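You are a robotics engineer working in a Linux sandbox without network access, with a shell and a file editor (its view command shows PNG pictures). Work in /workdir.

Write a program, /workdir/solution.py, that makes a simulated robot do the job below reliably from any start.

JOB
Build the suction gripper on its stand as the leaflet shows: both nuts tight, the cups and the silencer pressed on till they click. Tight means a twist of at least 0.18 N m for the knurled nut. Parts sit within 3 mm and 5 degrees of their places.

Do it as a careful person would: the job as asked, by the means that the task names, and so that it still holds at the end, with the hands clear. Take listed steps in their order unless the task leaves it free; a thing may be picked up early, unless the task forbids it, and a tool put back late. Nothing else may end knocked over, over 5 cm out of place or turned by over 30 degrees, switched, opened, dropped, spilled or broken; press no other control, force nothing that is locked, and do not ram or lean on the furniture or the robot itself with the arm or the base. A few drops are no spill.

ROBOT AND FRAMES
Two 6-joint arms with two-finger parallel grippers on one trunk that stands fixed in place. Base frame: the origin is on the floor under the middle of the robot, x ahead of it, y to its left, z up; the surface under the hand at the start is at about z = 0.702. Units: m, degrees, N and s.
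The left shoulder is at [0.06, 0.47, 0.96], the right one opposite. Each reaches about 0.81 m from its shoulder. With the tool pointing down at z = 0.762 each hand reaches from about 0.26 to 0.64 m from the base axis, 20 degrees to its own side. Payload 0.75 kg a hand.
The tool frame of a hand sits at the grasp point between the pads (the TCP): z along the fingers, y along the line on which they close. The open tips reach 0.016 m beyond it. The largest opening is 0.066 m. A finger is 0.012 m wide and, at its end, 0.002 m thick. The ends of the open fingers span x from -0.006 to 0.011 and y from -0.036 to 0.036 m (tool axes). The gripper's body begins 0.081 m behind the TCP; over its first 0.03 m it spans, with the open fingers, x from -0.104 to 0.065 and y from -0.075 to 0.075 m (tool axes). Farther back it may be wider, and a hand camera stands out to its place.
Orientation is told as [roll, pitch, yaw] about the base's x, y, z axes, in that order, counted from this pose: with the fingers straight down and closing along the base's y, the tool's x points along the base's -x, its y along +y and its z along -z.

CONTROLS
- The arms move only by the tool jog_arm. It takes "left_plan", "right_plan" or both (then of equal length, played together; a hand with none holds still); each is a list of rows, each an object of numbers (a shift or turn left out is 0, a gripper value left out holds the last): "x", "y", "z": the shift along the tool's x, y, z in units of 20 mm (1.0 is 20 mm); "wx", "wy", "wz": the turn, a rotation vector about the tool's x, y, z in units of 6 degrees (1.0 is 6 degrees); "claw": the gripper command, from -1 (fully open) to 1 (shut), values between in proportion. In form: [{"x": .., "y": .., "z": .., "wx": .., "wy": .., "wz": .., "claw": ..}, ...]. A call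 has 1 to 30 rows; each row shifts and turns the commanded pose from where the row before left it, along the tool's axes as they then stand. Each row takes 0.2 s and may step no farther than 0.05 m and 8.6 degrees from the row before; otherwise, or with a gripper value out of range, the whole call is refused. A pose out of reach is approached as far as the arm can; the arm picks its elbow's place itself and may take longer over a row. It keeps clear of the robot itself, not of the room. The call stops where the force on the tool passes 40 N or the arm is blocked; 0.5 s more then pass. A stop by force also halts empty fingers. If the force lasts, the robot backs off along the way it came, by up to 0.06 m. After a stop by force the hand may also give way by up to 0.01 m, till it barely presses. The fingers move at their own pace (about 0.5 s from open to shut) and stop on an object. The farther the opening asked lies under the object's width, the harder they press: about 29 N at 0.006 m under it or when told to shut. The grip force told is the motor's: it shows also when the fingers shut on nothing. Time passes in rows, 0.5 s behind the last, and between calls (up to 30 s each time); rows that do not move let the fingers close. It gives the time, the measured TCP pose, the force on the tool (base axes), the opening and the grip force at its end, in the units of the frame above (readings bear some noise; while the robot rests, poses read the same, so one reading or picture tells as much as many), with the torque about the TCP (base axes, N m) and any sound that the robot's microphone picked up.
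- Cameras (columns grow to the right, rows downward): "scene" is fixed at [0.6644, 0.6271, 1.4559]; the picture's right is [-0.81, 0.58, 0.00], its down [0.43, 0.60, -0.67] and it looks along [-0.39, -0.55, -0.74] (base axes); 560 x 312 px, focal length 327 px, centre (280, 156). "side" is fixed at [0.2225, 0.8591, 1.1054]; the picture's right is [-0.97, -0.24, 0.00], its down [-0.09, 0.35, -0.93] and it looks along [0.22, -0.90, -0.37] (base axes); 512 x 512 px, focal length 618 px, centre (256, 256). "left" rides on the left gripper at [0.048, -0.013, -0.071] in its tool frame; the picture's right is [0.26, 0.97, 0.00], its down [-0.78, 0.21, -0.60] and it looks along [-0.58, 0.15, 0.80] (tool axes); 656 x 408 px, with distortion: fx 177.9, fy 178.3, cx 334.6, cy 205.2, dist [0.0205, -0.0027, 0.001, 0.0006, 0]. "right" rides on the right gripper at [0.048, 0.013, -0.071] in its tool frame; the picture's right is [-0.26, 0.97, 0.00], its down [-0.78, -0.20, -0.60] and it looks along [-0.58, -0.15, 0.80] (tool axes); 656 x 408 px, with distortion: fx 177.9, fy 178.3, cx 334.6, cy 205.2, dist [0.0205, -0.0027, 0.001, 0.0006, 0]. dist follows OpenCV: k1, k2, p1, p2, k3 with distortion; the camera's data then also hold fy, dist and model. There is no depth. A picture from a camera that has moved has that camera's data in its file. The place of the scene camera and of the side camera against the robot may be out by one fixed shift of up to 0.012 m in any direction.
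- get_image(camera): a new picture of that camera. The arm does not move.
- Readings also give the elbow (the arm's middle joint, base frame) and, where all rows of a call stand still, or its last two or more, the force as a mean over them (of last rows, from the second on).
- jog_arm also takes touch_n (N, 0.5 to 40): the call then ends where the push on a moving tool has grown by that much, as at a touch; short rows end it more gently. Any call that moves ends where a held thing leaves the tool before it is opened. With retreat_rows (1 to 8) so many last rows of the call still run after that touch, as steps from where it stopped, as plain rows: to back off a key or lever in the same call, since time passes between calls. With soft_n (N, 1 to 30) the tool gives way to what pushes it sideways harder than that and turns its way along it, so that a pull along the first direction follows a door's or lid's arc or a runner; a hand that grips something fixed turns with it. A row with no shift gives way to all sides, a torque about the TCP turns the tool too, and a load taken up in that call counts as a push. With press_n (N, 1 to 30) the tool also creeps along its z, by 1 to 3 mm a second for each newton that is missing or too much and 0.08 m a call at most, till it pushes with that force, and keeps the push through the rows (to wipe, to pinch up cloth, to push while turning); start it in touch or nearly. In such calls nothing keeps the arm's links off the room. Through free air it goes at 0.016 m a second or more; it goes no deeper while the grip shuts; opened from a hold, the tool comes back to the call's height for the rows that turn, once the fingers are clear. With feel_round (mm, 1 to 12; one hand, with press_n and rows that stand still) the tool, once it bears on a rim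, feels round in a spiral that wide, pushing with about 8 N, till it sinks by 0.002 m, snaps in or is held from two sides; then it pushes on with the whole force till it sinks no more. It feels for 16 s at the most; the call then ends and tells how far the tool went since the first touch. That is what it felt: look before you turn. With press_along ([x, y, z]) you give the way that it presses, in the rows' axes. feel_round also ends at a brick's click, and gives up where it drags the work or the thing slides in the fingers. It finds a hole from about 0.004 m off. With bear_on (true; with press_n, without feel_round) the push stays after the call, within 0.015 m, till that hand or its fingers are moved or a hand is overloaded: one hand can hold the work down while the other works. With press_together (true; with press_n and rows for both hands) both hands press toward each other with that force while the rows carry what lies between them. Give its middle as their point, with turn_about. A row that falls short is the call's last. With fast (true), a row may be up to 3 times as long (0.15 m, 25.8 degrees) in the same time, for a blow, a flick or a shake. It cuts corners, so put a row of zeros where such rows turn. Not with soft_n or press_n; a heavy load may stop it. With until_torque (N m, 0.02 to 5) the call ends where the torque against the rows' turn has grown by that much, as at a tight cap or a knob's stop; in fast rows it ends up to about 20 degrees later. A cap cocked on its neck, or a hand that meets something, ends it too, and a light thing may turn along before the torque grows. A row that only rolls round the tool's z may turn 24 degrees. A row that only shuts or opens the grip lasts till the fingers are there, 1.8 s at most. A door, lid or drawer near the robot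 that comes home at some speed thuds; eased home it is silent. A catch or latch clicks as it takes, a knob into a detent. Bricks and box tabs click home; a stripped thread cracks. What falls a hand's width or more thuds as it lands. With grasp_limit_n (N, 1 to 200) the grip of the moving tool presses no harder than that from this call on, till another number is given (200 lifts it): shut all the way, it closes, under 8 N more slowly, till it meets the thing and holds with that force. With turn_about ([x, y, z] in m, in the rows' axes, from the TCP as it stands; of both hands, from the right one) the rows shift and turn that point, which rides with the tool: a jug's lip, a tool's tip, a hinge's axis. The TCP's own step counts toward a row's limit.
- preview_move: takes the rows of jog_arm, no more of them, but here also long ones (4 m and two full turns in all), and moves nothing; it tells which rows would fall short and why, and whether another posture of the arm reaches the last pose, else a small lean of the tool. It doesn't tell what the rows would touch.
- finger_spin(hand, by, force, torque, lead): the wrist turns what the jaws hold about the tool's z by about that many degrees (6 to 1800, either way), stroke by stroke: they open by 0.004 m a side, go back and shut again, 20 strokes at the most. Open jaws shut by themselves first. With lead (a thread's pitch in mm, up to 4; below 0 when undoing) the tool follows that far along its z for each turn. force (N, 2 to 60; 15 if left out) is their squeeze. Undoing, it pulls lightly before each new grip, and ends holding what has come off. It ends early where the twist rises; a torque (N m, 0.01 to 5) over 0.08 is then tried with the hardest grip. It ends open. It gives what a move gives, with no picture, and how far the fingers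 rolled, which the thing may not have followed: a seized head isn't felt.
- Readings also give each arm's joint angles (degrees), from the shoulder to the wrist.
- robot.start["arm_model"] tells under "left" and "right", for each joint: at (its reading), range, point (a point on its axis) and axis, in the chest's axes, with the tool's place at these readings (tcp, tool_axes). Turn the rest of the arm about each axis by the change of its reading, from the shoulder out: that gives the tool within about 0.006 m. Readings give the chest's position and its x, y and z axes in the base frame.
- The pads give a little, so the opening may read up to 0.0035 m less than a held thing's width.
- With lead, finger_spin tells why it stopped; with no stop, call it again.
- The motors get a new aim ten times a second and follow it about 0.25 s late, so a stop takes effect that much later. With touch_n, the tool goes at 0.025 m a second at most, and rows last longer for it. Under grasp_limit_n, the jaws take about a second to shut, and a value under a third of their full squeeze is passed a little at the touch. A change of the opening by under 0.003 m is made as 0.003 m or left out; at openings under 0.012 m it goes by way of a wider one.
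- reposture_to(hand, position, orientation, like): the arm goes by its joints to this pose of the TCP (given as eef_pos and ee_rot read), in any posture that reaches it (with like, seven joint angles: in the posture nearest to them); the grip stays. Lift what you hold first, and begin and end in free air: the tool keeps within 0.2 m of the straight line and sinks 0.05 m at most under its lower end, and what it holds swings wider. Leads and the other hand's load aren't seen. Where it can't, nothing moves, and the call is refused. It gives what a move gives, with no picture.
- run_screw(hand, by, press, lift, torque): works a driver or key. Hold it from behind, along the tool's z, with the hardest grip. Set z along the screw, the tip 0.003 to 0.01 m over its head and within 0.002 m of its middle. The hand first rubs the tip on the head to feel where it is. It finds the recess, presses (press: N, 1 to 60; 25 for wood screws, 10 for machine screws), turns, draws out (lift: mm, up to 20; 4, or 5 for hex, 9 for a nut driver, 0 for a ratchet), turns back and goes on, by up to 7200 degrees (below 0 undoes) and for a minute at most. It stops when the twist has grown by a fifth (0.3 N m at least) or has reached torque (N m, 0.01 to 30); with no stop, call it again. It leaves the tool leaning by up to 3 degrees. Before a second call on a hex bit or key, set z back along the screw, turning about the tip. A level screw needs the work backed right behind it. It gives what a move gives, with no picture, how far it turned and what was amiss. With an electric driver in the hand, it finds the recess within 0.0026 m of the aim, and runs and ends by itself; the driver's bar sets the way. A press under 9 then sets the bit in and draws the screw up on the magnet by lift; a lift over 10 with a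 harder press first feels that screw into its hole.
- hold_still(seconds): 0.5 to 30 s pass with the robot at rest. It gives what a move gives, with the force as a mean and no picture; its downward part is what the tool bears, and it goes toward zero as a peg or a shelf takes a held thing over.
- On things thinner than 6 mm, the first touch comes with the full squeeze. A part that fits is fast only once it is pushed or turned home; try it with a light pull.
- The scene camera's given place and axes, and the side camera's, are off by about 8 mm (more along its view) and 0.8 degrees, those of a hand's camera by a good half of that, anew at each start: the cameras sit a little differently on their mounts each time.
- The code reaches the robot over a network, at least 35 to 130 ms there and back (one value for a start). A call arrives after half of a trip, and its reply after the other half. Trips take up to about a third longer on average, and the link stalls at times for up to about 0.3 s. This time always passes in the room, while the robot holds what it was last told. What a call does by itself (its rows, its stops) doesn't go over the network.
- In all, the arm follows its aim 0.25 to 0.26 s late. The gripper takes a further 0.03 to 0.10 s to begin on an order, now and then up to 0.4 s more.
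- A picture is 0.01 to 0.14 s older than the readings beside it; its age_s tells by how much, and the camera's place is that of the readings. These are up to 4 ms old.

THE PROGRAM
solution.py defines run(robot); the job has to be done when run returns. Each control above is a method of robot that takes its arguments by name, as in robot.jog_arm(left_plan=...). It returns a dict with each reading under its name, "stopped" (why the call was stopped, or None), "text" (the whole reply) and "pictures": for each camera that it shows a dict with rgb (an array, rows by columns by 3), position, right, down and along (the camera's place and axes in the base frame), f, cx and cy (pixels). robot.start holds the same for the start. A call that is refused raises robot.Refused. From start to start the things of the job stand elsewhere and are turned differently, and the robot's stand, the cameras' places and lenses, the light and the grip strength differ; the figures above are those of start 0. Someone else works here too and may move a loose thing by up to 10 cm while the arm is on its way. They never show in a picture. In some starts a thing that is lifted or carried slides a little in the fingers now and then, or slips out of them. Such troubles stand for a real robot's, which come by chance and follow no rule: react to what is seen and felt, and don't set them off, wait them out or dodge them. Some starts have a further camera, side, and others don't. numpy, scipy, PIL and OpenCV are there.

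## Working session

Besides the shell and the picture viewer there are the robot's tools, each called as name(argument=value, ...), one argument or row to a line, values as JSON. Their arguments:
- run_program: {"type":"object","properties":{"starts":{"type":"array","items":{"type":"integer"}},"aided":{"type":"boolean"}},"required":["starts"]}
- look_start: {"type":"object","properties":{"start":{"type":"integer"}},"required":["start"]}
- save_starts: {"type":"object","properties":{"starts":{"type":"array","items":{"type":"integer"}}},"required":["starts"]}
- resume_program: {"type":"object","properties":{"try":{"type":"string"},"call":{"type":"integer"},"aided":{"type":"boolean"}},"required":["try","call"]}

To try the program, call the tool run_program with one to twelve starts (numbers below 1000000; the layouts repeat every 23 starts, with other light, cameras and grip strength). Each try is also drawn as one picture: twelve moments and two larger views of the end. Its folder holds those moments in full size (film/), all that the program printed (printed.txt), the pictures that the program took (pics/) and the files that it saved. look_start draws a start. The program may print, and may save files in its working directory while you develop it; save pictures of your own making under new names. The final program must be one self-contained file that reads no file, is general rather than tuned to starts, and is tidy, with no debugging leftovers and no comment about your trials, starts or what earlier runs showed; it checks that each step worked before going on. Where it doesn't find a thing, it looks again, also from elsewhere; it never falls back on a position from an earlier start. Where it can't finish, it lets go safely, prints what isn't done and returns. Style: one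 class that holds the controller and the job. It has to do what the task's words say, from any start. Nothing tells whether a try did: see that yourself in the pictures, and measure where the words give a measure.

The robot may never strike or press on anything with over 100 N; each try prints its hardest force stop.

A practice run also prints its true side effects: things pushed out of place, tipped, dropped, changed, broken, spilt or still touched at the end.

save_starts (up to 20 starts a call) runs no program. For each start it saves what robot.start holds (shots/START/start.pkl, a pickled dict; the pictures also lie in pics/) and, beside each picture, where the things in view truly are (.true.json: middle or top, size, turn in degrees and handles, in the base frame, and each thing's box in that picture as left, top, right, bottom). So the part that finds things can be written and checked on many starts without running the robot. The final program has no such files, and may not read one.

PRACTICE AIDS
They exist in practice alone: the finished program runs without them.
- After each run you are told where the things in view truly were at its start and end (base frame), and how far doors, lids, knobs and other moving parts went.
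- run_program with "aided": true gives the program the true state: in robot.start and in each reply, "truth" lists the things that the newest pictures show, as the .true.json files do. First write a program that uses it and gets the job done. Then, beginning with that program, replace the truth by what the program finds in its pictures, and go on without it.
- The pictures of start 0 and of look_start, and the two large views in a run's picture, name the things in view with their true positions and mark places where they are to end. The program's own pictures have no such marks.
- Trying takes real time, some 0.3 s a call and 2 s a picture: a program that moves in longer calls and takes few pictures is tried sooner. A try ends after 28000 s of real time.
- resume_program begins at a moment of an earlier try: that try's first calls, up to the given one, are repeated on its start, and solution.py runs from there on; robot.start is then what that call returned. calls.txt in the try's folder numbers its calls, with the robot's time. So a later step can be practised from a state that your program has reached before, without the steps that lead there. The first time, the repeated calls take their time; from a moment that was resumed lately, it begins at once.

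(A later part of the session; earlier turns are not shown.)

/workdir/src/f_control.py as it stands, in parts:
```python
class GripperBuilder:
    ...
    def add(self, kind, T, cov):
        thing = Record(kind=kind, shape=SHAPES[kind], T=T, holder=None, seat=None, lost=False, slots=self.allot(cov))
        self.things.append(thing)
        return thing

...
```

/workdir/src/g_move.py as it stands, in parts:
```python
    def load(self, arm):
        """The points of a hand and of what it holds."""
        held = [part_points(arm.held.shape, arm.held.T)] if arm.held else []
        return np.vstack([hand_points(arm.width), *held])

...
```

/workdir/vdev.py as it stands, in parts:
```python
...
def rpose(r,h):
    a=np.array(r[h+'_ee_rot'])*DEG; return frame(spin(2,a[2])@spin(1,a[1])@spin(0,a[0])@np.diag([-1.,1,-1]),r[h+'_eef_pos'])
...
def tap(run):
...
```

```bash
cd /workdir; cat src/e_arm.py src/e_zroom.py src/f_control.py src/g_move.py
```

```text
# ---------------------------------------------------------------- the arm

UPPER_ARM, FOREARM, HAND = np.array([0.05955, 0.0, 0.3]), 0.3, 0.1997
FLANGE = spin(1, np.pi / 2)
DOWNWARD = np.diag([-1.0, 1.0, -1.0])
LOWEST, HIGHEST = np.radians([[-150, -60, 20, -120, 12, -171], [150, 68.5, 160, 120, 122, 171]])
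DEAD_BAND = np.radians([0.3, 0.7, 0.38, 0, 0, 0])
STIFFNESS = np.array([90.0, 265.0, 227.0, 30.0, 65.0, 10.0])
PLAY = np.diag(np.radians([0.05, 0.08, 0.1, 0.12, 0.12, 0.12]) ** 2)
WIDEST = 0.066


def linkage(shoulder, q):
    """For joint angles: the tool's pose, the joints' axes and a point on each."""
    turret = spin(2, q[..., 0])
    upper = turret @ spin(1, q[..., 1])
    fore = upper @ spin(1, q[..., 2] - np.pi / 2)
    rolled = fore @ spin(0, q[..., 3])
    bent = rolled @ spin(1, q[..., 4])
    elbow = shoulder + upper @ UPPER_ARM
    wrist = elbow + fore[..., 0] * FOREARM
    T = frame(bent @ spin(0, q[..., 5]) @ FLANGE, wrist + bent[..., 0] * HAND)
    axes = [turret[..., 2], turret[..., 1], upper[..., 1], fore[..., 0], rolled[..., 1], bent[..., 0]]
    return Record(T=T, axes=axes, points=[shoulder, shoulder, elbow, wrist, wrist, wrist])


def jacobian(shoulder, q, centre):
    """The shift of a point on the tool, and the tool's turn, for each joint."""
    links = linkage(shoulder, q)
    return np.r_[np.cross(links.axes, centre - np.array(links.points)).T, np.array(links.axes).T]


def joint_angles(shoulder, T):
    """The joint angles for tool poses; the elbow is straight where they are too far away."""
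    wrist = T[..., :3, 3] - T[..., :3, 2] * HAND - shoulder
    turn, out, up = np.arctan2(wrist[..., 1], wrist[..., 0]), norm(wrist[..., :2]), wrist[..., 2]
    length, span = norm(UPPER_ARM), norm(wrist)
    lean = np.arctan2(out, up) - np.arccos(np.clip((length ** 2 + span ** 2 - FOREARM ** 2) / (2 * length * span), -1, 1))
    lift = lean - np.arctan2(UPPER_ARM[0], UPPER_ARM[2])
    slope = np.arctan2(length * np.cos(lean) - up, out - length * np.sin(lean))
    M = np.swapaxes(spin(2, turn) @ spin(1, slope), -1, -2) @ T[..., :3, :3] @ FLANGE.T
    return np.stack([turn, lift, slope - lift + np.pi / 2, np.arctan2(M[..., 1, 0], -M[..., 2, 0]),
                     np.arccos(np.clip(M[..., 0, 0], -1, 1)), np.arctan2(M[..., 0, 1], M[..., 0, 2])], -1)


def leeway(q):
    """How far the joints are from the nearest end of their working range."""
    return np.minimum(q - LOWEST, HIGHEST - q).min(-1)


def pointing(p, heading=0.0, tilt=0.0, roll=0.0):
    """A tool pose: fingers down, tilted toward a heading, and rolled about themselves."""
    return frame(spin(2, heading) @ spin(1, -np.asarray(tilt)) @ DOWNWARD @ spin(2, roll), p)


def lever(R, offset):
    """Carries a small motion from axes R to the outer axes and to a point at an offset."""
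    return np.block([[R, np.cross(R.T, offset).T], [np.zeros((3, 3)), R]])


def row_between(A, B):
    step = inverse(A) @ B
    return dict(zip(('x', 'y', 'z', 'wx', 'wy', 'wz'),
                    np.r_[step[:3, 3] / 0.02, rotvec(step[:3, :3]) / (6 * DEG)].tolist()))


# ---------------------------------------------------------------- room for the hand

def distance(s, points):
    """How far points, in a shape's axes, lie outside it."""
    gaps = [(points @ b.planes[:, :3].T - b.planes[:, 3]).max(1) for b in s.blocks]
    if len(s.cones):
        z0, z1, r0, r1, x, y, _ = s.cones.T
        px, py, pz = points.T[:, :, None]
        out = np.hypot(px - x, py - y) - r0 - (r1 - r0) * np.clip((pz - z0) / (z1 - z0), 0, 1)
        over = np.maximum(z0 - pz, pz - z1)
        gaps.append((np.hypot(np.maximum(out, 0), np.maximum(over, 0)) + np.minimum(np.maximum(out, over), 0)).min(1))
    return np.min(gaps, axis=0)


def clearance(poses, points, bodies, enough=0.02, floor=TABLE):
    """For each pose, the least gap between its points (x, y, z, margin) and the table or a body."""
    places = apply(poses, points[:, :3])
    gaps = np.minimum((places[..., 2] - floor - points[:, 3]).min(1), enough)
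    places, reach = places.reshape(-1, 3), enough + points[:, 3].max()
    x = np.ascontiguousarray(places[:, 0])
    for s, T in bodies:
        rim = apply(T, s.rims[:, :3])
        low, high = rim.min(0) - reach, rim.max(0) + reach
        near = np.flatnonzero((x > low[0]) & (x < high[0]))
        near = near[((places[near] > low) & (places[near] < high)).all(1)]
        if len(near):
            pose, point = np.divmod(near, len(points))
            np.minimum.at(gaps, pose, distance(s, (places[near] - T[:3, 3]) @ T[:3, :3]) - points[point, 3])
    return gaps


def skin(x, y, z, counts, margin):
    """Points on the faces of a block whose x and y ranges change from its first z to its second."""
    u, v, w = (a.ravel() for a in np.meshgrid(*[np.linspace(0, 1, n) for n in counts]))
    def between(ends, k):
        low, high = np.outer(1 - w, ends[0]).T + np.outer(w, ends[1]).T
        return low + (high - low) * k
    points = np.c_[between(x, u), between(y, v), z[0] + (z[1] - z[0]) * w, margin[0] + (margin[1] - margin[0]) * w]
    return points[(u % 1 == 0) | (v % 1 == 0) | (w == 0)] * MM


FINGER_SKIN = np.vstack([skin([(-3, 9), (-8, 12)], [(0, 2), (2, 10)], (16, -2), (3, 2, 5), (0, 0.5)),
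                         skin([(-10, 13), (-25, 22)], [(2, 12), (7, 31)], (-7, -50), (4, 2, 6), (1, 3)),
                         skin([(-27, 33)] * 2, [(3, 34)] * 2, (-52, -78), (4, 3, 2), (4, 5))])
BODY_SKIN = np.vstack([skin([(-104, 65)] * 2, [(-75, 75)] * 2, (-81, -111), (11, 9, 2), (3, 3)),
                       skin([(40, 72)] * 2, [(-34, 34)] * 2, (-66, -100), (2, 5, 2), (3, 3)),
                       skin([(-60, 60), (-40, 40)], [(-50, 50), (-40, 40)], (-140, -210), (3, 3, 3), (12, 12))])


def hand_points(opening):
    finger_points = FINGER_SKIN + (0, opening / 2, 0, 0)
    return np.vstack([finger_points, finger_points * (1, -1, 1, 1), BODY_SKIN])


def part_points(s, T):
    points = apply(T, s.rims[::max(1, len(s.rims) // 90), :3])
    return np.c_[points, np.zeros(len(points))]


class GripperBuilder:
    """Tracks both arms and all parts from the hand cameras, and builds the gripper."""

    def __init__(self, robot):
        self.robot, self.things, self.cov, self.reply = robot, [], np.zeros((0, 0)), robot.start
        self.arms = [self.make_arm(name, side) for name, side in (('left', 1), ('right', -1))]
        self.read(robot.start)
        for arm in self.arms:
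            arm.command = arm.q.copy()
            arm.nominal = arm.mount = inverse(arm.reading) @ camera_pose(robot.start['pictures'][arm.name])

    # ------------------------------------------------------------ what is known, and how well

    def allot(self, cov):
        """Gives six new places in the joint covariance of arms, cameras and things."""
        slots = len(self.cov) + np.arange(6)
        self.cov = np.pad(self.cov, (0, 6))
        self.cov[np.ix_(slots, slots)] = cov
        return slots

    def make_arm(self, name, side):
        start = self.robot.start
        return Record(name=name, side=side, held=None, q=None, claw=-1.0,
                      offset=np.zeros(6), play=np.zeros(6), sag=np.zeros(6),
                      shoulder=np.add(start['chest position'], start['arm_model'][name]['point'][1]),
                      offset_slots=self.allot(np.diag(np.radians([1.2, 0.6, 0.6, 2.5, 2.0, 3.5]) ** 2)),
                      play_slots=self.allot(PLAY), mount_slots=self.allot(spread(4, 0.4)))

    def read(self, reply):
        self.reply = reply
        for arm in self.arms:
            roll, pitch, yaw = np.radians(reply[arm.name + '_ee_rot'])
            R = spin(2, yaw) @ spin(1, pitch) @ spin(0, roll) @ DOWNWARD
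            arm.width = reply[arm.name + '_grip_width']
            self.note(arm, frame(R, reply[arm.name + '_eef_pos']))

    def note(self, arm, reading):
        """Takes in a reading of a tool's pose; the farther the arm went, the less its play is known."""
        q = joint_angles(arm.shoulder, reading)
        keep = 1.0 if arm.q is None else np.exp(-norm(q - arm.q) / (40 * DEG))
        arm.q, arm.reading, arm.play = q, reading, arm.play * keep
        self.cov[arm.play_slots] *= keep
        self.cov[:, arm.play_slots] *= keep
        self.cov[np.ix_(arm.play_slots, arm.play_slots)] += PLAY * (1 - keep ** 2)

    def tool(self, arm):
        """Where the tool truly is."""
        return linkage(arm.shoulder, arm.q + arm.offset + arm.play).T

    def joints(self, arm, T):
        """The joint readings at which the tool is truly at a pose."""
        return joint_angles(arm.shoulder, T) - arm.offset - arm.play

    def where(self, thing):
        return thing.T if thing.holder is None else self.tool(thing.holder) @ thing.T

    def middle(self, thing):
        return apply(self.where(thing), thing.shape.centre)

    def add(self, kind, T, cov):
        thing = Record(kind=kind, shape=SHAPES[kind], T=T, holder=None, seat=None, lost=False, slots=self.allot(cov))
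        self.things.append(thing)
        return thing

    def reset(self, thing, T, cov, parent=None):
        """Starts a thing's estimate afresh, tied to that of a parent if it sits on one."""
        thing.T = T
        self.cov[thing.slots] = self.cov[:, thing.slots] = 0
        if parent is not None:
            carry = lever(np.eye(3), self.middle(thing) - self.middle(parent))
            self.cov[thing.slots] = carry @ self.cov[parent.slots]
            self.cov[:, thing.slots] = self.cov[:, parent.slots] @ carry.T
        self.cov[np.ix_(thing.slots, thing.slots)] += cov

    def sensitivity(self, arm, thing, centre):
        """How each error moves a thing (or with None, the fingers) against an arm's camera."""
        H, tool = np.zeros((6, len(self.cov))), self.tool(arm)
        H[:, arm.mount_slots] = -lever(tool[:3, :3], centre - apply(tool, arm.mount[:3, 3]))
        if thing is not None:
            H[:, thing.slots] = lever(np.eye(3) if thing.holder is None else self.tool(thing.holder)[:3, :3], np.zeros(3))
            for carrier, sign in ((arm, -1), (thing.holder, 1)):
                if carrier is not None:
                    J = sign * jacobian(carrier.shoulder, carrier.q + carrier.offset, centre)
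                    H[:, carrier.offset_slots] += J
                    H[:, carrier.play_slots] += J
        return H

    def absorb(self, H, prior, found):
        """Spreads what a fit has found over everything that is estimated."""
        gain = self.cov @ H.T @ np.linalg.inv(prior)
        self.cov -= gain @ (prior - found.cov) @ gain.T
        self.cov = (self.cov + self.cov.T) / 2
        change = gain @ found.step
        for arm in self.arms:
            arm.offset += change[arm.offset_slots]
            arm.play += change[arm.play_slots]
            arm.mount = twist(change[arm.mount_slots], arm.mount[:3, 3]) @ arm.mount
        for thing in self.things:
            thing.T = twist(change[thing.slots], apply(thing.T, thing.shape.centre)) @ thing.T

    # ------------------------------------------------------------ looking

    def snap(self, arm, picture=None):
        picture = picture or self.robot.get_image(camera=arm.name)['pictures'][arm.name]
        self.note(arm, camera_pose(picture) @ inverse(arm.nominal))
        view = make_view(picture, None)
        view.arm = arm
        return self.aim(view)

    def aim(self, view):
        """Gives a view of the present moment the best estimate of its camera's pose."""
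        arm = view.arm
        view.T = self.tool(arm) @ arm.mount
        view.blinds = [(s, inverse(arm.mount) @ T) for s, T in fingers(arm.width)]
        return view

    def bodies(self, *but):
        return [(t.shape, self.where(t)) for t in self.things if not t.lost and all(t is not b for b in but)]

    def track(self, view, thing, least=0.6):
        """Fits a thing in a view and, if it is there, improves all estimates by that."""
        centre = self.middle(thing)
        H = self.sensitivity(view.arm, thing, centre)
        prior = H @ self.cov @ H.T + spread(0.15, 0.1)
        found = fit(view, [(thing.shape, self.where(thing))], self.bodies(thing), centre, prior)
        found.good = found.count >= 20 and found.share >= least and found.step @ np.linalg.solve(prior, found.step) < 40
        if found.good:
            self.absorb(H, prior, found)
            self.aim(view)
        return found

    def calibrate(self, view):
        """Finds how a camera sits on its mount from the fingers in its picture."""
        arm, tool = view.arm, self.tool(view.arm)
        H = self.sensitivity(arm, None, view.T[:3, 3])
        prior = H @ self.cov @ H.T + spread(0.1, 0.05)
        view.blinds = []
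        found = fit(view, [(s, tool @ T) for s, T in fingers(arm.width)], [], view.T[:3, 3], prior)
        if found.share > 0.75:
            self.absorb(H, prior, found)
        self.aim(view)
        return found.share > 0.75

    # ------------------------------------------------------------ moving

    def jog(self, arm, commands, **options):
        """Sends joint commands as rows, up to thirty a call; tells whether all of them ran."""
        for first in range(0, len(commands), 30):
            path = linkage(arm.shoulder, np.array([arm.command, *commands[first:first + 30]])).T
            rows = [dict(row_between(A, B), claw=arm.claw) for A, B in zip(path, path[1:])]
            self.read(self.robot.jog_arm(**{arm.name + '_plan': rows}, **options))
            arm.command = np.array(commands[first:first + 30][-1])
            if self.reply['stopped'] or 'out of reach' in self.reply['text']:
                arm.command = arm.q.copy()
                return False
        return True

    def slack(self, arm):
        """How far each joint's command leads it within its friction."""
        return np.clip(arm.command - arm.q - arm.sag, -DEAD_BAND, DEAD_BAND)

    def commands(self, arm, waypoints, pace, turn=8 * DEG):
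        """The rows of joint commands that take the readings through waypoints, and the slack they end with."""
        here, last, slack, rows = arm.q, arm.command, self.slack(arm), []
        for q in waypoints:
            slack += (np.sign(q - here) * DEAD_BAND - slack) * np.clip(np.abs(q - here) / (0.08 * DEG) - 0.3, 0, 1)
            poses = linkage(arm.shoulder, np.linspace(last, q + arm.sag + slack, 9)).T
            steps = np.array([difference(B, A) for A, B in zip(poses, poses[1:])])
            count = int(8 * max(norm(steps[:, :3]).max() / pace, norm(steps[:, 3:]).max() / turn)) + 1
            rows += list(np.linspace(last, q + arm.sag + slack, count + 1)[1:])
            here, last = q, rows[-1]
        return rows, slack

    def follow(self, arm, waypoints, pace=0.04, free=True):
        """Takes the joint readings through waypoints; in free air, learns how far the joints sag."""
        rows, slack = self.commands(arm, waypoints, pace)
        done = self.jog(arm, rows)
        if done and free:
            trust = np.where(DEAD_BAND > 0, np.abs(slack) > 0.9 * DEAD_BAND, 0.4)
            arm.sag = np.clip(arm.sag + trust * (arm.command - arm.q - slack - arm.sag), -2.5 * DEG, 2.5 * DEG)
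        return done

    def line(self, arm, goal, pace=0.02, free=True):
        """Moves the tool straight to a pose."""
        start = self.tool(arm)
        step = difference(goal, start)
        count = int(max(norm(step[:3]) / min(pace, 0.02), norm(step[3:]) / (7 * DEG))) + 1
        poses = np.array([twist(step * k / count, start[:3, 3]) @ start for k in range(1, count + 1)])
        return self.follow(arm, self.joints(arm, poses), pace * 2, free)

    def correction(self, arm, goal, point):
        """The joint readings that best bring a point of the tool to a near pose, without turning stiff joints back."""
        motion = goal @ inverse(self.tool(arm))
        weights = 1 / np.array([0.3 * MM, 0.3 * MM, 0.8 * MM, 0.7 * DEG, 0.7 * DEG, 0.5 * DEG])
        miss = weights * np.r_[apply(motion, point) - point, rotvec(motion[:3, :3])]
        J = weights[:, None] * jacobian(arm.shoulder, arm.q + arm.offset, point)
        leaning, options = self.slack(arm)[:3] / DEAD_BAND[:3], []
        for used in product((0, 1), repeat=3):
            step = np.linalg.lstsq(J * (*used, 1, 1, 1), miss, rcond=1e-6)[0]
            options.append((norm(J @ step - miss) ** 2 + (3.5 - 3 * np.sign(step[:3]) * leaning) @ used, step))
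        return arm.q + min(options, key=lambda option: option[0])[1]

    def push(self, arm, q, point, forces):
        """Goes to joint readings, and there pushes with a point of the tool with one force after the other."""
        rows = self.commands(arm, [q], 0.008)[0]
        J = jacobian(arm.shoulder, q + arm.offset, point)[:3]
        return self.jog(arm, rows + list(rows[-1] + np.array(forces) @ J / STIFFNESS))

    def grip(self, arm, opening, **options):
        arm.claw = float(np.clip(1 - 2 * opening / WIDEST, -1, 1))
        self.jog(arm, [arm.command], **options)

    def load(self, arm):
        """The points of a hand and of what it holds."""
        held = [part_points(arm.held.shape, arm.held.T)] if arm.held else []
        return np.vstack([hand_points(arm.width), *held])

    def travel(self, arm, goal, pace=0.03):
        """Takes the tool to a pose, lifting the arm at the shoulder as far as the way needs it."""
        ends = np.array([arm.q, self.joints(arm, goal)])
        bodies, points, best = self.bodies(arm.held), self.load(arm), None
        for lifts in sorted(product((0, 3, 6, 10, 15, 22), repeat=2), key=sum):
            stops = np.array([ends[0], *(ends - np.outer(np.radians(lifts), np.eye(6)[1])), ends[1]])
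            counts = np.abs(np.diff(stops, axis=0)) @ (1, 1, 0.7, 0.4, 0.4, 0.2) / (2 * DEG)
            path = np.vstack([np.linspace(a, b, int(n) + 2) for a, b, n in zip(stops, stops[1:], counts)])
            poses = linkage(arm.shoulder, path + arm.offset + arm.play).T
            gaps, places = clearance(poses, points, bodies), poses[:, :3, 3]
            wanted = np.minimum.reduce([gaps[k] - MM + 0.2 * norm(places - places[k]) for k in (0, -1)]).clip(None, 0.018)
            short = (wanted - gaps).max()
            if best is None or short < best[0] - MM / 2:
                best = short, stops
            if short <= 0:
                break
        stops = [q for q, before in zip(best[1][1:], best[1]) if np.abs(q - before).max() > 0]
        return self.follow(arm, stops, pace)

    def settle(self, arm, goal, within=0.5 * MM):
        """Moves the tool straight to a pose, and corrects by the readings what the soft joints leave."""
        for _ in range(4):
            miss = difference(goal, self.tool(arm))
            if norm(miss[:3]) < within and norm(miss[3:]) < within * 1500 * DEG:
                return True
            if not self.line(arm, goal, 0.012):
                return False
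        return True
```

```bash
cd /workdir; cat x_common.py; cat mk.sh devrun.py; cat rerun.py
```

```text
KIND={'gripper manifold':'manifold','keeper plate':'keeper','suction stem':'stem','spacer':'spacer','green suction cup':'green','red suction cup':'red','orange suction cup':'orange','knurled nut':'nut'}
def tpose(t):
    k=KIND[t['name']]; c=np.array(t['centre']); R=spin(2,t['yaw']*DEG)
    if k in('manifold','keeper','stem','spacer') and t['tilt']<3: c[2]=t['foot_top_z'][0]; return frame(R,c-R@[.02*(k=='manifold'),0,0])
FLAT=lambda xy,yaw,z=.3: spread(np.array([xy,xy,z]),np.array([.05,.05,yaw]))
def within(b,arm,p,head=0,tilt=0):
    out=unit((p-arm.shoulder)*[1,1,0]); way=np.arctan2(out[1],out[0])
    for k in np.arange(0,0.4,0.01):
        T=pointing(p-out*k,head,tilt); T[:3,:3]=rotation(np.cross(out,UP)*k*3)@T[:3,:3]
        if leeway(b.joints(arm,T))>.04: return T
def look(b,arm,tag='',things=None,least=.6):
    b.robot.tag=tag; v=b.snap(arm); b.robot.tag=''; res=[]
    for t in things or [t for t in b.things if t.kind in('stand','manifold','keeper')]:
        r=b.track(v,t,least)
        if t.holder is not None and (not r.good or r.share<.7):
            keep=b.cov.copy(); b.cov[np.ix_(t.slots,t.slots)]+=spread(np.array([5,1,5]),np.array([2,9,2])); r=b.track(v,t,least); res.append('WIDE')
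            if not r.good: b.cov=keep
        res.append('%s %.2f/%d%s %s'%(t.kind,r.share,r.count,'' if r.good else ' BAD',np.round(r.step*SC,1)))
    print('  look',arm.name,tag,' | '.join(res)); return v
def park(b,arm): b.travel(arm,pointing((0.28,arm.side*0.45,0.98)))
def bearings(b):
    robot=b.robot
    for arm in b.arms: b.calibrate(b.snap(arm,robot.start['pictures'][arm.name]))
    L,R=b.arms; park(b,L); stand=None
    for arm in (R,L):
        s=arm.side; b.grip(arm,0.04); b.calibrate(b.snap(arm)); b.grip(arm,0.066)
        if stand is None:
            stand=b.add('stand',np.eye(4),FLAT(4,2)); stand.lost=True
            for x in (0.44,0.38,0.48):
                b.travel(arm,within(b,arm,np.array((x,s*.05,.93)),0,15*DEG)); v=b.snap(arm); res=[]
                for T in plate_guesses(v,stand.shape,TABLE):
                    stand.T=T; c=b.middle(stand); H=b.sensitivity(arm,stand,c)
                    r=fit(v,[(stand.shape,T)],[],c,H@b.cov@H.T+spread(.15,.1)); res.append((r.share*min(r.count,200),T))
                sc,T=max(res,key=lambda r:r[0]); print('stand',sc,T[:3,3])
                if sc>155: break
            stand.lost=False; b.reset(stand,T,FLAT(12,4)); b.track(v,stand)
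            leaf=b.add('leaflet',stand.T@frame(None,(0,.115,0)),FLAT(np.array(8),3))
        c=stand.T[:3,3]
        for off,head,tilt in(((0,s*.06,.19),0,0),((-.07,0,.15),-s*.9,15),((-.08,s*.1,.16),s*.6,20),((0,s*.08,.14),-s*1.6,0)):
            b.travel(arm,within(b,arm,c+off,head,tilt*DEG)); look(b,arm,'stand')
        print(arm.name,'offset',arm.offset/DEG,'stand',stand.T[:3,3]*1e3)
        if arm is R: park(b,R)
    for t in robot.start['truth']:
        T=tpose(t)
        if T is not None: b.add(KIND[t['name']],T,FLAT(4,1))
    return stand
def of(b,kind): return [t for t in b.things if t.kind==kind]
def state(b,arm,label):
    r=b.reply; print('  %s: z %.1f F %s M %s w %.1f gf %.1f stop %s %s'%(label,b.tool(arm)[2,3]*1e3,np.array(r[arm.name+'_wrist_force']),np.array(r[arm.name+'_moment']),arm.width*1e3,r[arm.name+'_grip_force'],r['stopped'],{k:v for k,v in r.items() if not k.startswith(('left','right','chest','time','text','pict','stopped','truth'))}))
def grasps(h,betas,pinch,x=0): return pointing((x,0,h),0,np.radians(betas))@frame(None,-np.array(pinch)*MM)
def costs(b,arm,P,G,turns,opening,bodies,rise=.04):
    T=P@frame(spin(2,turns))[None]@G[:,None]; tilt=np.arccos(np.clip(-T[...,2,2],-1,1))
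    lee=np.minimum(leeway(b.joints(arm,T)),leeway(b.joints(arm,shifted(T,UP*rise))))
    ok=(lee>2*DEG)&(tilt<62*DEG); gap=np.full(ok.shape,-1.)
    if ok.any(): gap[ok]=clearance(T[ok],hand_points(opening),bodies)
    return np.where(gap>.5*MM,3*MM/np.maximum(gap,1e-4)+3*DEG/np.maximum(lee,1e-3)+tilt**2,np.inf),T
def plan(b,thing,goal,G,turns,opening,arms=None,opening2=None):
    best=(np.inf,)
    for arm in arms or b.arms:
        c1,T1=costs(b,arm,thing.T,G,turns,opening,b.bodies(thing)); c2,T2=costs(b,arm,goal,G,turns,opening2 or opening,b.bodies(thing))
        tot=c1.min(1)+c2.min(1); k=tot.argmin()
        if tot[k]<best[0]: best=(tot[k],arm,k,frame(spin(2,turns[c1[k].argmin()]))@G[k],turns[c2[k].argmin()]-turns[c1[k].argmin()])
    print(' plan',thing.kind,best[0],*( [best[1].name,best[2]] if len(best)>1 else [])); return best[1:]
def pick(b,arm,thing,G,opening,rise,limit=None,squeeze=0):
    other=b.arms[arm is b.arms[0]]
    if abs(b.tool(other)[1,3])<.4: park(b,other)
    b.grip(arm,opening); b.travel(arm,thing.T@G@frame(None,(0,0,-.06))); look(b,arm,'pre',[thing])
    b.line(arm,thing.T@G@frame(None,(0,0,-.025))); look(b,arm,'pre2',[thing])
    b.settle(arm,thing.T@G,1*MM); print('  miss',difference(thing.T@G,b.tool(arm))*SC); state(b,arm,'open')
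    b.grip(arm,squeeze,**({'grasp_limit_n':limit} if limit else {})); state(b,arm,'shut')
    thing.T=inverse(b.tool(arm))@thing.T; b.reset(thing,shifted(thing.T,(0,-apply(thing.T,apply(G,(.003,0,.008))*(thing.kind=="manifold",0,1))[1],0)),spread(.5,2)); thing.holder=arm; arm.held=thing; look(b,arm,'shut',[thing]); T0=thing.T
    b.cov[np.ix_(thing.slots,thing.slots)]+=spread(.3,2)
    b.line(arm,shifted(b.tool(arm),UP*rise),.008); state(b,arm,'lifted'); look(b,arm,'held',[thing]); print('  slid',difference(thing.T,T0)*SC)
def hover(b,arm,thing,goal,refs,gap,rounds=4):
    def aim(g): return shifted(goal(),UP*g)@inverse(thing.T)
    b.travel(arm,aim(gap+.02),.02); look(b,arm,'over',[thing,*refs])
    for k in range(rounds):
        g=gap+(.006 if k==0 else 0)
        b.line(arm,aim(g),.008); look(b,arm,'hover',[thing,*refs]); e=difference(shifted(goal(),UP*g),b.where(thing))*SC; print('  hover err',e)
        if k and norm(e[:2])<1: break
def feel(b,arm,thing,goal,n,width=4,rows=3):
    way=-b.tool(arm)[2,:3]; t0=b.reply['time_s']; b.robot.tag='feel'
    b.read(b.robot.jog_arm(**{arm.name+'_plan':[dict(claw=arm.claw)]*rows},press_n=n,press_along=way.tolist(),**({'feel_round':width} if width else {}))); arm.command=arm.q.copy()
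    print('  FEEL %.1fs'%(b.reply['time_s']-t0),[l for l in b.reply['text'].split('\n') if not l.startswith(('left','right','chest','time'))]); state(b,arm,'felt'); print('   err',difference(goal(),b.where(thing))*SC)
def release(b,arm,thing,opening,refs):
    T=b.where(thing); b.grip(arm,opening); thing.holder=arm.held=None; b.reset(thing,T,spread(3,3)); state(b,arm,'opened')
    b.line(arm,b.tool(arm)@frame(None,(0,0,-.05)),.012); look(b,arm,'after',[*refs,thing])
#!/bin/bash
# mk.sh [experiment.py] : builds solution.py
cd /workdir
if [ -n "$1" ]; then cat src/[a-y]_*.py devrun.py "$@" > solution.py; else cat src/[a-z]_*.py > solution.py; fi
python3 -c "import ast;ast.parse(open('solution.py').read())" && wc -l solution.py


# ---- development harness
import pickle, time, os, sys, traceback
np.set_printoptions(suppress=True, linewidth=200, precision=2)
SC = np.array([1e3] * 3 + [1 / DEG] * 3)
class Tap:
    def __init__(s, robot):
        s._r = robot; s.start = robot.start; s.Refused = robot.Refused; s.n = 0; s.tag = ''; s.truth = robot.start.get('truth')
        s.f = open('tap.pkl', 'wb'); pickle.dump(s.start, s.f)
    def __getattr__(s, name):
        def call(**kw):
            r = getattr(s._r, name)(**kw); s.n += 1
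            light = dict(r, pictures={c: {k: v for k, v in p.items() if k != 'rgb'} for c, p in r.get('pictures', {}).items()})
            pickle.dump(dict(name=name, kw=kw, r=light, tag=s.tag, n=s.n), s.f); s.f.flush()
            if r.get('truth'): s.truth = r['truth']
            return r
        return call
def run(robot):
    tap = Tap(robot); t0 = time.time(); out = sys.stdout; sys.stdout = open('log.txt', 'w', buffering=1)
    try: experiment(tap)
    except Exception: print(traceback.format_exc()); print(traceback.format_exc()[-400:], file=out)
    sys.stdout = out; print('calls', tap.n, 'real', round(time.time() - t0), 'cpu', round(time.process_time()))
# replays a logged try offline with the code it ran; collects what track() saw
from vdev import *
import io,contextlib
class Done(BaseException): pass
class Replay:
    class Refused(Exception): pass
    def __init__(s,run,upto=None): s.run=run; s.start,s.L=tap(run); s.i=0; s.tag=''; s.upto=upto or len(s.L); s.truth=s.start.get('truth')
    def __getattr__(s,name):
        def call(**kw):
            if s.i>=s.upto: raise Done()
            while s.L[s.i]['name']!=name or name=='get_image' and s.L[s.i]['tag']!=s.tag:
                if name!='get_image': return s.reply
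                if s.L[s.i]['name']=='get_image':
                    if s.tag=='': return s.shot
                else: s.reply=s.L[s.i]['r']; s.b.read(s.reply)
                s.i+=1
                if s.i>=s.upto: raise Done()
            l=s.L[s.i]; s.i+=1; r=dict(l['r']); s.last=l
            if name!='get_image': s.reply=r
            if name=='get_image':
                c=kw['camera']; p=dict(r['pictures'][c]); r['pictures']={c:p}
                if 'rgb' not in p: p['rgb']=rgb(s.run,l)
                s.shot=r
            return r
        return call
def rerun(run,upto=None,patch=None,entry='experiment',quiet=True,code=None):
    g={'__name__':'x'}; exec(open(code or f'/workdir/runs/{run}/solution.py').read(),g); d='/tmp/x_'+run.split('_')[1]; os.makedirs(d,exist_ok=True); os.chdir(d); C=g['GripperBuilder']; rob=Replay(run,upto); seen=[]; box=Record(b=None,g=g,robot=rob)
    track=C.track; init=C.__init__
    def tr(b,view,thing,*a,**k):
        r=track(b,view,thing,*a,**k)
        seen.append(Record(n=rob.i,tag=rob.last['tag'] if rob.i else '',view=Record(**vars(view)),kind=thing.kind,T=b.where(thing),held=thing.holder is not None,res=r,id=[t is thing for t in b.things].index(True),others=[(t.kind,b.where(t)) for t in b.things if t is not thing and not t.lost],tool=b.tool(view.arm),width=view.arm.width)); return r
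    def ini(b,*a,**k): box.b=rob.b=b; init(b,*a,**k)
    C.track=tr; C.__init__=ini
    if patch: patch(g)
    with contextlib.redirect_stdout(io.StringIO()) if quiet else contextlib.nullcontext():
        try: g[entry](rob)
        except Done: pass
    os.chdir('/workdir'); box.seen=seen; return box
```

```bash
cd /workdir; cat vdev.py dev.py show.py fake.py calib.py; cat t15.py
```

```text
import os,sys,time,pickle,glob,json
os.environ.setdefault('OMP_NUM_THREADS','1'); os.environ.setdefault('OPENBLAS_NUM_THREADS','1')
for f in sorted(glob.glob('/workdir/src/[a-e]_*.py')): exec(compile(open(f).read(),f,'exec'))
from dev import sheet,log,gam,truth,loadpic
np.set_printoptions(suppress=True,linewidth=220,precision=2)
def rpose(r,h):
    a=np.array(r[h+'_ee_rot'])*DEG; return frame(spin(2,a[2])@spin(1,a[1])@spin(0,a[0])@np.diag([-1.,1,-1]),r[h+'_eef_pos'])
def draw(view,bodies,others=[],s=3,crop=True,edges=None,pad=12):
    e=edges or visible_edges(view,bodies,others)
    im=np.clip(view.rgb*190,0,255).astype(np.uint8)
    lo,hi=np.zeros(2,int),np.array(im.shape[1::-1])
    if crop and len(e.pixels): lo=np.maximum(e.pixels.min(0)-pad,0).astype(int); hi=np.minimum(e.pixels.max(0)+pad,hi).astype(int)
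    if s>20: s=s/max(hi-lo)
    im=cv2.resize(im[lo[1]:hi[1],lo[0]:hi[0]],None,fx=s,fy=s,interpolation=cv2.INTER_CUBIC)
    for i,u in enumerate(e.pixels):
        ok=e.found[i] if hasattr(e,'found') else True
        cv2.circle(im,tuple(np.rint(((u-lo+.5)*s-.5)*8).astype(int)),8,(0,255,0) if ok else (255,0,255),-1,cv2.LINE_AA,3)
    return im
def blinds(mount,w):
    return [(FINGERS[s],inverse(mount)@frame(None,(0,s*w/2,0))) for s in(1,-1)]
def mounts(L):
    out={}
    for h in('left','right'):
        its=[l for l in L if l['kind']=='pic' and l['tag']=='claw' and l['h']==h and l['r'][h+'_grip_width']>0.02]
        M0=inverse(rpose(its[0]['r'],h))@camera_pose(its[0]['pic']); M=M0; cov=spread(4,.4)
        for l in its:
            v=make_view(l['pic'],M); w=l['r'][h+'_grip_width']
            r=fit(v,[(FINGERS[s],frame(None,(0,s*w/2,0))) for s in(1,-1)],[],M[:3,3],cov)
            if r.share>.8: M=inverse(r.motion)@M; cov=r.cov*1.5
        out[h]=M
    return out
SC=np.array([1e3]*3+[1/DEG]*3)
for f in ['']: exec(compile(''.join(open(f).read() for f in sorted(glob.glob('/workdir/src/[f-y]_*.py'))),'cls','exec'))
def tap(run):
    f=open(f'/workdir/runs/{run}/tap.pkl','rb'); first=pickle.load(f); L=[]
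    if isinstance(first,tuple): return first
    try:
        while True: L.append(pickle.load(f))
    except (EOFError,pickle.UnpicklingError): pass
    files=sorted((f for f in glob.glob(f'/workdir/runs/{run}/pics/*.png') if not os.path.basename(f).startswith('000_')),key=lambda f:int(os.path.basename(f).split('_')[0]))
    G=[l for l in L if l['name']=='get_image']
    for l,f in zip(G,files[len(files)-len(G):] if len(files)>=len(G) else files): l['file']=f
    return first,L
def rgb(run,l):
    c=l['kw']['camera']; p=l['r']['pictures'][c]
    return p['rgb'] if 'rgb' in p else cv2.imread(l['file'])[:,:,::-1].copy()
def pics(run,tag=None): return [(list(l['r']['pictures'].values())[0]) for l in tap(run)[1] if l['name']=='get_image' and (tag is None or l['tag'] in tag)]
KIND={'gripper manifold':'manifold','keeper plate':'keeper','suction stem':'stem','spacer':'spacer','green suction cup':'green','red suction cup':'red','orange suction cup':'orange','knurled nut':'nut'}
def tpose(t):
    k=KIND[t['name']]; c=np.array(t['centre']); R=spin(2,t['yaw']*DEG)
    if k in('manifold','keeper','stem','spacer') and t['tilt']<3: c[2]=t['foot_top_z'][0]; return frame(R,c-R@[.02*(k=='manifold'),0,0])
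def replay(run,each=None):
    st,L=tap(run); b=GripperBuilder(Record(start=st)); arms={a.name:a for a in b.arms}; views=[]
    for a in b.arms: b.calibrate(b.snap(a,st['pictures'][a.name]))
    for t in st['truth']:
        if KIND[t['name']] in('manifold','keeper'): b.add(KIND[t['name']],tpose(t),spread(np.array([.4,.4,.2]),np.array([.02,.02,.3])))
    def see(a,p,tag):
        v=b.snap(a,p); b.calibrate(v); v.res=[b.track(v,t) for t in b.things]; v.q=a.q; v.reading=a.reading; v.width=a.width; v.tag=tag
        if tag!='claw': views.append(v)
    for a in b.arms: see(a,st['pictures'][a.name],'start')
    for l in L:
        if l['name']=='get_image': h=l['kw']['camera']; see(arms[h],l['r']['pictures'][h],l['tag'])
        else: b.read(l['r'])
    for v in views:
        a=v.arm; a.q,a.reading,a.width,a.play=v.q,v.reading,v.width,np.zeros(6); b.aim(v)
    return b,views
def ortho(v,z,x0,x1,y0,y1,res):
    X,Y=np.meshgrid(np.arange(x1,x0,-res),np.arange(y1,y0,-res),indexing='ij'); P=np.stack([X,Y,0*X+z],-1); uv=project(v,P)
    return np.clip(sample(v.rgb,uv)*190*in_picture(v,uv)[...,None],0,255).astype(np.uint8)
def mosaic(V,z,x0,x1,y0,y1,res):
    X,Y=np.meshgrid(np.arange(x1,x0,-res),np.arange(y1,y0,-res),indexing='ij'); P=np.stack([X,Y,0*X+z],-1); best=np.full(X.shape,9.); out=np.zeros(X.shape+(3,),np.float32)
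    for v in V:
        uv=project(v,P); S=P[::4,::4]; hid=hidden(v,S.reshape(-1,3),[(s,v.T@T) for s,T in v.blinds]).reshape(S.shape[:2])
        hid=cv2.resize(cv2.dilate(hid.astype(np.uint8),np.ones((3,3))),X.shape[::-1])>0
        d=norm(P-v.T[:3,3])**2/(v.T[2,3]-z)+9*(hid|~in_picture(v,uv)); m=d<best; out[m]=sample(v.rgb,uv)[m]; best[m]=d[m]
    return np.clip(out*200,0,255).astype(np.uint8)
import json, pickle, glob, numpy as np, cv2
from scipy.spatial.transform import Rotation as Rot
def loadpic(path):
    d=json.load(open(path.replace('.png','.json')))
    d={k:(np.array(v) if isinstance(v,list) else v) for k,v in d.items()}
    d['rgb']=cv2.imread(path)[:,:,::-1].copy(); return d
def proj(p,X):
    R=np.array([p['right'],p['down'],p['along']]); c=(np.asarray(X)-p['position'])@R.T
    z=np.where(c[...,2]>1e-3,c[...,2],np.nan); x=c[...,0]/z; y=c[...,1]/z
    if 'dist' in p:
        k1,k2,p1,p2,k3=p['dist']; r=x*x+y*y; r=np.where(r<6,r,np.nan); g=1+k1*r+k2*r*r
        x,y=x*g+2*p1*x*y+p2*(r+2*x*x), y*g+p1*(r+2*y*y)+2*p2*x*y
    return np.stack([p['f']*x+p['cx'],p.get('fy',p['f'])*y+p['cy']],-1)
def ortho(p,z,x0,x1,y0,y1,res):
    xs=np.arange(x1,x0,-res); ys=np.arange(y1,y0,-res)
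    X,Y=np.meshgrid(xs,ys,indexing='ij')
    uv=np.nan_to_num(proj(p,np.stack([X,Y,0*X+z],-1)),nan=-10).astype(np.float32)
    return cv2.remap(p['rgb'],uv[...,0],uv[...,1],cv2.INTER_CUBIC)
def gam(im,g=0.7): return (255*(im/255.)**g).astype(np.uint8)
def truth(s):
    return json.load(open(f'/workdir/shots/{s%23}/pics/000_scene.true.json'))['things']
def sheet(ims,cols,path='v/a.png',s=1.0,labels=None,g=0.7):
    out=[]
    for i,im in enumerate(ims):
        im=cv2.resize(gam(im,g)[:,:,::-1],None,fx=s,fy=s,interpolation=cv2.INTER_CUBIC if s>1 else cv2.INTER_AREA).copy()
        cv2.putText(im,str(labels[i] if labels else i),(4,18),0,0.55,(0,255,255),1); out.append(im)
    H=max(o.shape[0] for o in out); W=max(o.shape[1] for o in out)
    out=[cv2.copyMakeBorder(o,0,H-o.shape[0],0,W-o.shape[1],0) for o in out]
    while len(out)%cols: out.append(out[0]*0)
    cv2.imwrite(path,np.vstack([np.hstack(out[i:i+cols]) for i in range(0,len(out),cols)]))
def log(run): return pickle.load(open(f'runs/{run}/log.pkl','rb'))
def K(p): return np.array([[p['f'],0,p['cx']],[0,p.get('fy',p['f']),p['cy']],[0,0,1.]])
def setpose(p,rv,tv):
    R=cv2.Rodrigues(rv)[0]; q=dict(p); q['position']=(-R.T@tv).ravel(); q['right'],q['down'],q['along']=R; return q
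def grid(im,x0,x1,y0,y1,res,step=0.01):
    im=im.copy()
    for x in np.arange(np.ceil(x0/step),np.floor(x1/step)+1):
        for y in np.arange(np.ceil(y0/step),np.floor(y1/step)+1):
            c=(int(round((y1-y*step)/res)),int(round((x1-x*step)/res)))
            big=(x%5==0 and y%5==0)
            cv2.circle(im,c,2 if big else 1,(255,0,0) if big else (255,255,0),-1)
    return im
def pnp(p,X,uv):
    R=np.array([p['right'],p['down'],p['along']]); rv=cv2.Rodrigues(R)[0]; tv=(-R@p['position']).reshape(3,1)
    ok,rv,tv=cv2.solvePnP(np.array(X,float),np.array(uv,float),K(p),p.get('dist',np.zeros(5)),rv,tv,True); return setpose(p,rv,tv)
def back(q,uv,z):
    n=cv2.undistortPoints(np.array(uv,float).reshape(-1,1,2),K(q),q.get('dist',np.zeros(5))).reshape(-1,2)
    d=n[:,:1]*q['right']+n[:,1:]*q['down']+q['along']; return q['position']+d*((z-q['position'][2])/d[:,2:])
def plot(series,title='',W=480,H=320,lines=False,equal=False):
    im=np.full((H,W,3),255,np.uint8); X=np.concatenate([np.ravel(s[0]) for s in series]); Y=np.concatenate([np.ravel(s[1]) for s in series])
    lo=np.array([X.min(),Y.min()]); hi=np.array([X.max(),Y.max()]); pad=(hi-lo)*.06+1e-9; lo-=pad; hi+=pad
    px=lambda x,y:(int((x-lo[0])/(hi[0]-lo[0])*W),int(H-(y-lo[1])/(hi[1]-lo[1])*H))
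    for k in (0,1):
        st=10**np.floor(np.log10((hi[k]-lo[k])/2)); st*=2 if (hi[k]-lo[k])/st>10 else 1
        for v in np.arange(np.ceil(lo[k]/st),hi[k]/st)*st:
            a,b=(px(v,lo[1]),px(v,hi[1])) if k==0 else (px(lo[0],v),px(hi[0],v))
            cv2.line(im,a,b,(120,)*3 if abs(v)<1e-9 else (225,)*3,1); cv2.putText(im,'%g'%round(v,6),(a[0]+2,a[1]-3),0,.38,(0,0,0),1)
    C=[(220,0,0),(0,150,0),(0,0,230),(200,120,0),(160,0,160),(0,160,160)]
    for i,(x,y) in enumerate(series):
        P=[px(a,b) for a,b in zip(x,y)]
        for p in P: cv2.circle(im,p,2,C[i%6],-1)
        if lines: cv2.polylines(im,[np.array(P)],False,C[i%6],1)
    cv2.putText(im,title,(60,14),0,.5,(0,0,0),1); return im
from vdev import *
def show(run,tags,s=.8,cols=3,sl=slice(None),crop=None):
    L=[l for l in tap(run)[1] if l['name']=='get_image' and (tags is None or l['tag'] in tags)][sl]
    ims=[rgb(run,l) for l in L]
    if crop: ims=[i[crop[1]:crop[3],crop[0]:crop[2]] for i in ims]
    sheet(ims,cols,s=s,labels=[f"{l.get('n',i)} {l['tag']}" for i,l in enumerate(L)],g=.8)
if __name__=='__main__': eval('show('+sys.argv[1]+')')
# kinematic stand-in, only to catch coding errors
from vdev import *
class Fake:
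    class Refused(Exception): pass
    def __init__(s,n):
        s.start=pickle.load(open(f'/workdir/shots/{n}/start.pkl','rb')); s.start['truth']=truth(n); s.T={h:rpose(s.start,h) for h in('left','right')}; s.w={h:.066 for h in s.T}
    def reply(s):
        from scipy.spatial.transform import Rotation as Rot
        r=dict(stopped=None,text='',time_s=0)
        for h,sd in(('left',1),('right',-1)):
            T=s.T[h]; q=joint_angles(np.array([.06,.47*sd,.96]),T)*[-sd,1,1,-sd,1,-sd]/DEG
            r.update({h+'_eef_pos':T[:3,3].copy(),h+'_ee_rot':Rot.from_matrix(T[:3,:3]@DOWNWARD).as_euler('xyz',True),h+'_joint angles':np.insert(q,2,0),h+'_grip_width':s.w[h],h+'_wrist_force':[0,0,0],h+'_moment':[0,0,0],h+'_grip_force':0})
        return r
    def jog_arm(s,**kw):
        for h in s.T:
            for r in kw.get(h+'_plan',[]):
                d=np.array([r.get(k,0) for k in('x','y','z')])*.02; w=np.array([r.get(k,0) for k in('wx','wy','wz')])*6*DEG
                assert norm(d)<=.05 and norm(w)<=8.6*DEG,(d,w); s.T[h]=s.T[h]@frame(rotation(w),d); s.w[h]=(1-r['claw'])*.033
        return s.reply()
    def get_image(s,camera):
        p=dict(s.start['pictures'][camera]); C=s.T[camera]@inverse(rpose(s.start,camera))@camera_pose(p)
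        p.update(position=C[:3,3],right=C[:3,0],down=C[:3,1],along=C[:3,2]); return dict(pictures={camera:p})
if __name__=='__main__':
    os.chdir('/tmp'); g={}; exec(open('/workdir/solution.py').read(),g)
    for n in map(int,sys.argv[1:]): os.makedirs(f'/tmp/x_start{n}',exist_ok=True); os.chdir(f'/tmp/x_start{n}'); g['run'](Fake(n%23))
from vdev import *
from scipy.spatial import cKDTree
def measure(v,B,others,span,width):
    e=visible_edges(v,B,others)
    if len(e.points)<5: return None
    places,strength=edge_peaks(edge_steps(v,e,span))
    pick=np.argmax(np.sqrt(strength)*np.exp(-.5*(places/(1.5*width))**2),1); rows=np.arange(len(pick))
    e.miss=places[rows,pick]; sure=np.minimum(strength[rows,pick],3)/3
    e.w=sure*np.maximum(1-(e.miss/(2*width))**2,0)**2/.25; e.found=(sure>0)&(abs(e.miss)<1)
    return e
def allpts(v,B):
    eye=v.T[:3,3]; return np.vstack([apply(T,outline(s,(eye-T[:3,3])@T[:3,:3])[:,:3]) for s,T in B])
def calib(items,make,P,sig,groups,gcov,widths=(3,2,1.5,1,.8,.8),centre=None,verbose=True):
    """items: Records(view,group,...); make(P,item)->(bodies,others); the camera of each group gets a twist about item.centre"""
    names=list(sig); P0=dict(P); n=len(names); G=len(groups)
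    for width in widths:
        H=np.zeros((n+6*G,)*2); g=np.zeros(n+6*G); tot=0; ss=0; cnt=0
        cache={}
        for it in items:
            B,O=make(P,it); v=it.view; k=it.group
            v.T=inverse(twist(groups[k],it.centre))@it.T0
            e=measure(v,B,O,int(2*width+2),width); it.e=e
            if e is None: continue
            J=np.zeros((len(e.w),n+6))
            for j,name in enumerate(names):
                Q=dict(P); Q[name]+=0.01
                pts=allpts(v,make(Q,it)[0]); d,i=cKDTree(pts).query(e.points)
                J[:,j]=np.where(d<1e-4,((pts[i]-e.points)*e.slopes).sum(1)/0.01,0)
            M=twist(groups[k],it.centre); s=e.slopes@M[:3,:3].T
            J[:,n:]=np.c_[s,np.cross((e.points-it.centre)@M[:3,:3].T,s)]
            idx=np.r_[np.arange(n),n+6*k+np.arange(6)]
            H[np.ix_(idx,idx)]+=J.T@(J*e.w[:,None]); g[idx]+=J.T@(e.w*e.miss); tot+=len(e.w); cnt+=e.found.sum(); ss+=(e.miss[e.found]**2).sum()
        for j,name in enumerate(names): H[j,j]+=1/sig[name]**2; g[j]-=(P[name]-P0[name])/sig[name]**2
        pr=np.linalg.inv(gcov)
        for k in range(G): s=slice(n+6*k,n+6*k+6); H[s,s]+=pr; g[s]-=pr@groups[k]
        d=np.linalg.solve(H,g)
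        for j,name in enumerate(names): P[name]+=d[j]
        groups+=d[n:].reshape(-1,6)
        if verbose: print(width,'share %.3f rms %.3f'%(cnt/tot,np.sqrt(ss/cnt)),{k:round(float(P[k]),2) for k in names})
    C=np.linalg.inv(H); print('sd',{k:round(float(np.sqrt(C[j,j])),2) for j,k in enumerate(names)})
    return P
from rerun import *
from calib import *
import functools
S=[s for s in rerun('009_start9').seen if s.kind=='stem' and s.res.good and s.tag in('pre2','held','over','hover')]
S=list({s.n:s for s in S}.values())
PAINTS['brass']=((.6,0,-1),1,.035); CHANNEL[PAINT['brass']]=(.6,0,-1)
import vdev
def cached(f):
    g=functools.lru_cache(100)(lambda t:f(Record(**dict(t)))); return lambda P:g(tuple(P.items()))
mk=cached(lambda p:shape(lathe([(p.z0,p.r0),(p.z0+1.5,p.r1),(p.z1,p.r1),(p.z1,p.r2),(32,p.r2),(32,p.r3),(p.z3,p.r3),(p.z3,p.r4),(p.z4,p.r4),(p.z5,p.r5)],'brass',step=1.2),hole(0,0,p.z5,p.d)))
P=dict(z0=0,r0=5,r1=6,z1=18,r2=9,r3=6,z3=63,r4=4,z4=72,z5=74,r5=2.8,d=3.5)
items=[Record(view=s.view,T0=s.view.T.copy(),centre=apply(s.T,(0,0,.04)),group=k,s=s) for k,s in enumerate(S)]
make=lambda P,it:([(mk(P),it.s.T)],[(SHAPES[k],T) for k,T in it.s.others])
g=np.zeros((len(items),6)); calib(items,make,P,dict(z0=2,r0=1,r1=1,z1=2,r2=1,r3=.01,z3=3,r4=1,z4=2,z5=2,r5=1,d=1),g,spread(1.5,3),widths=(2,2,1.5,1,.8,.8))
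print([(i.s.n,round(i.e.found.mean(),2)) for i in items])
sheet([draw(i.view,None,s=400,edges=i.e) for i in items[::3][:10]],5,g=1)
```

```bash
cd /workdir; cat > t17.py <<'E'
from vdev import *
for run in ('011_start9','011_start10'):
    st,L=tap(run); sh=np.add(st['chest position'],st['arm_model']['right']['point'][1])
    for l in L:
        t=l['r'].get('text','')
        if 'reach' in t or 'meet' in t:
            h='right' if 'right_plan' in l['kw'] else 'left'
            T=rpose(l['r'],h); print(run,l['n'],h,T[:3,3]*1e3,'z',T[:3,2],'x',T[:3,0],[x for x in t.split('\n') if 'reach' in x or 'meet' in x][0][:230])
E
python3 t17.py | head -40; python3 -c "
import pickle;s=pickle.load(open('/workdir/shots/9/start.pkl','rb'));print(s.keys())"
```

```text
011_start9 32 right [ 223.3 -248.1  757.4] z [-0.15  0.22 -0.96] x [-0.79 -0.61 -0.02] right hand out of reach, approached as far as the arm can: row 6 (row 6: the arm would meet the robot's body; short by 0.001 m and 6.0 degrees)
011_start9 34 right [ 255.4 -227.   770.4] z [ 0.04 -0.37 -0.93] x [-0.1   0.92 -0.37] right hand out of reach, approached as far as the arm can: row 21 (row 21: the arm would meet the robot's body; short by 0.016 m and 2.0 degrees)
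011_start9 36 right [ 255.4 -226.9  770.3] z [ 0.04 -0.37 -0.93] x [-0.1   0.92 -0.37] right hand out of reach, approached as far as the arm can: row 1 (row 1: the arm would meet the robot's body; short by 0.011 m and 7.0 degrees)
011_start9 83 right [253.3 -53.1 762.8] z [-0.01 -0.37 -0.93] x [-0.14  0.92 -0.37] right hand out of reach, approached as far as the arm can: row 30 (row 30: the arm would meet the robot's body; short by 0.014 m and 2.0 degrees)
011_start9 85 right [252.5 -53.3 761.8] z [-0.01 -0.38 -0.93] x [-0.15  0.92 -0.37] right hand out of reach, approached as far as the arm can: row 1 (row 1: the arm would meet the robot's body; short by 0.007 m and 6.0 degrees)
011_start10 30 right [ 223.7 -277.4  754.4] z [-0.11  0.08 -0.99] x [-0.87 -0.5   0.06] right hand out of reach, approached as far as the arm can: row 4 (row 4: the arm would meet the robot's body; short by 0.002 m and 4.0 degrees)
011_start10 32 right [ 223.6 -277.4  754.4] z [-0.11  0.09 -0.99] x [-0.87 -0.49  0.06] right hand out of reach, approached as far as the arm can: row 1 (row 1: the arm would meet the robot's body; short by 0.003 m and 6.0 degrees)
011_start10 34 right [ 223.5 -277.5  754.3] z [-0.11  0.09 -0.99] x [-0.87 -0.49  0.06] right hand out of reach, approached as far as the arm can: row 1 (row 1: the arm would meet the robot's body; short by 0.009 m and 5.0 degrees)
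011_start10 52 right [ 243.4 -373.9  759.3] z [-0.09  0.32 -0.94] x [-0.27 -0.92 -0.29] right hand out of reach, approached as far as the arm can: row 11 (row 11: the arm would meet the robot's body; short by 0.003 m and 8.0 degrees)
011_start10 58 right [ 240.8 -191.6  755.9] z [-0.08  0.37 -0.93] x [-0.28 -0.9  -0.34] right hand out of reach, approached as far as the arm can: row 12 (row 12: the arm would meet the robot's body; short by 0.006 m and 6.0 degrees)
011_start10 60 right [ 233.7 -181.5  759. ] z [-0.13  0.35 -0.93] x [-0.48 -0.84 -0.26] right hand out of reach, approached as far as the arm can: row 3 (row 3: the arm would meet the robot's body; short by 0.004 m and 4.0 degrees)
011_start10 62 right [ 233.8 -181.3  759. ] z [-0.13  0.36 -0.93] x [-0.48 -0.84 -0.26] right hand out of reach, approached as far as the arm can: row 1 (row 1: the arm would meet the robot's body; short by 0.016 m and 6.0 degrees)
011_start10 94 right [ 298.9 -164.5  749.2] z [ 0.66  0.04 -0.75] x [-0.75  0.   -0.66] right hand out of reach, approached as far as the arm can: row 12 (row 12: the arm would meet the robot's body; short by 0.007 m and 4.0 degrees)
dict_keys(['stopped', 'text', 'time_s', 'left_eef_pos', 'left_ee_rot', 'left_wrist_force', 'left_moment', 'left_grip_width', 'left_grip_force', 'left_joint angles', 'left_elbow', 'right_eef_pos', 'right_ee_rot', 'right_wrist_force', 'right_moment', 'right_grip_width', 'right_grip_force', 'right_joint angles', 'right_elbow', 'chest position', 'chest axes', 'pictures', 'arm_model'])
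```

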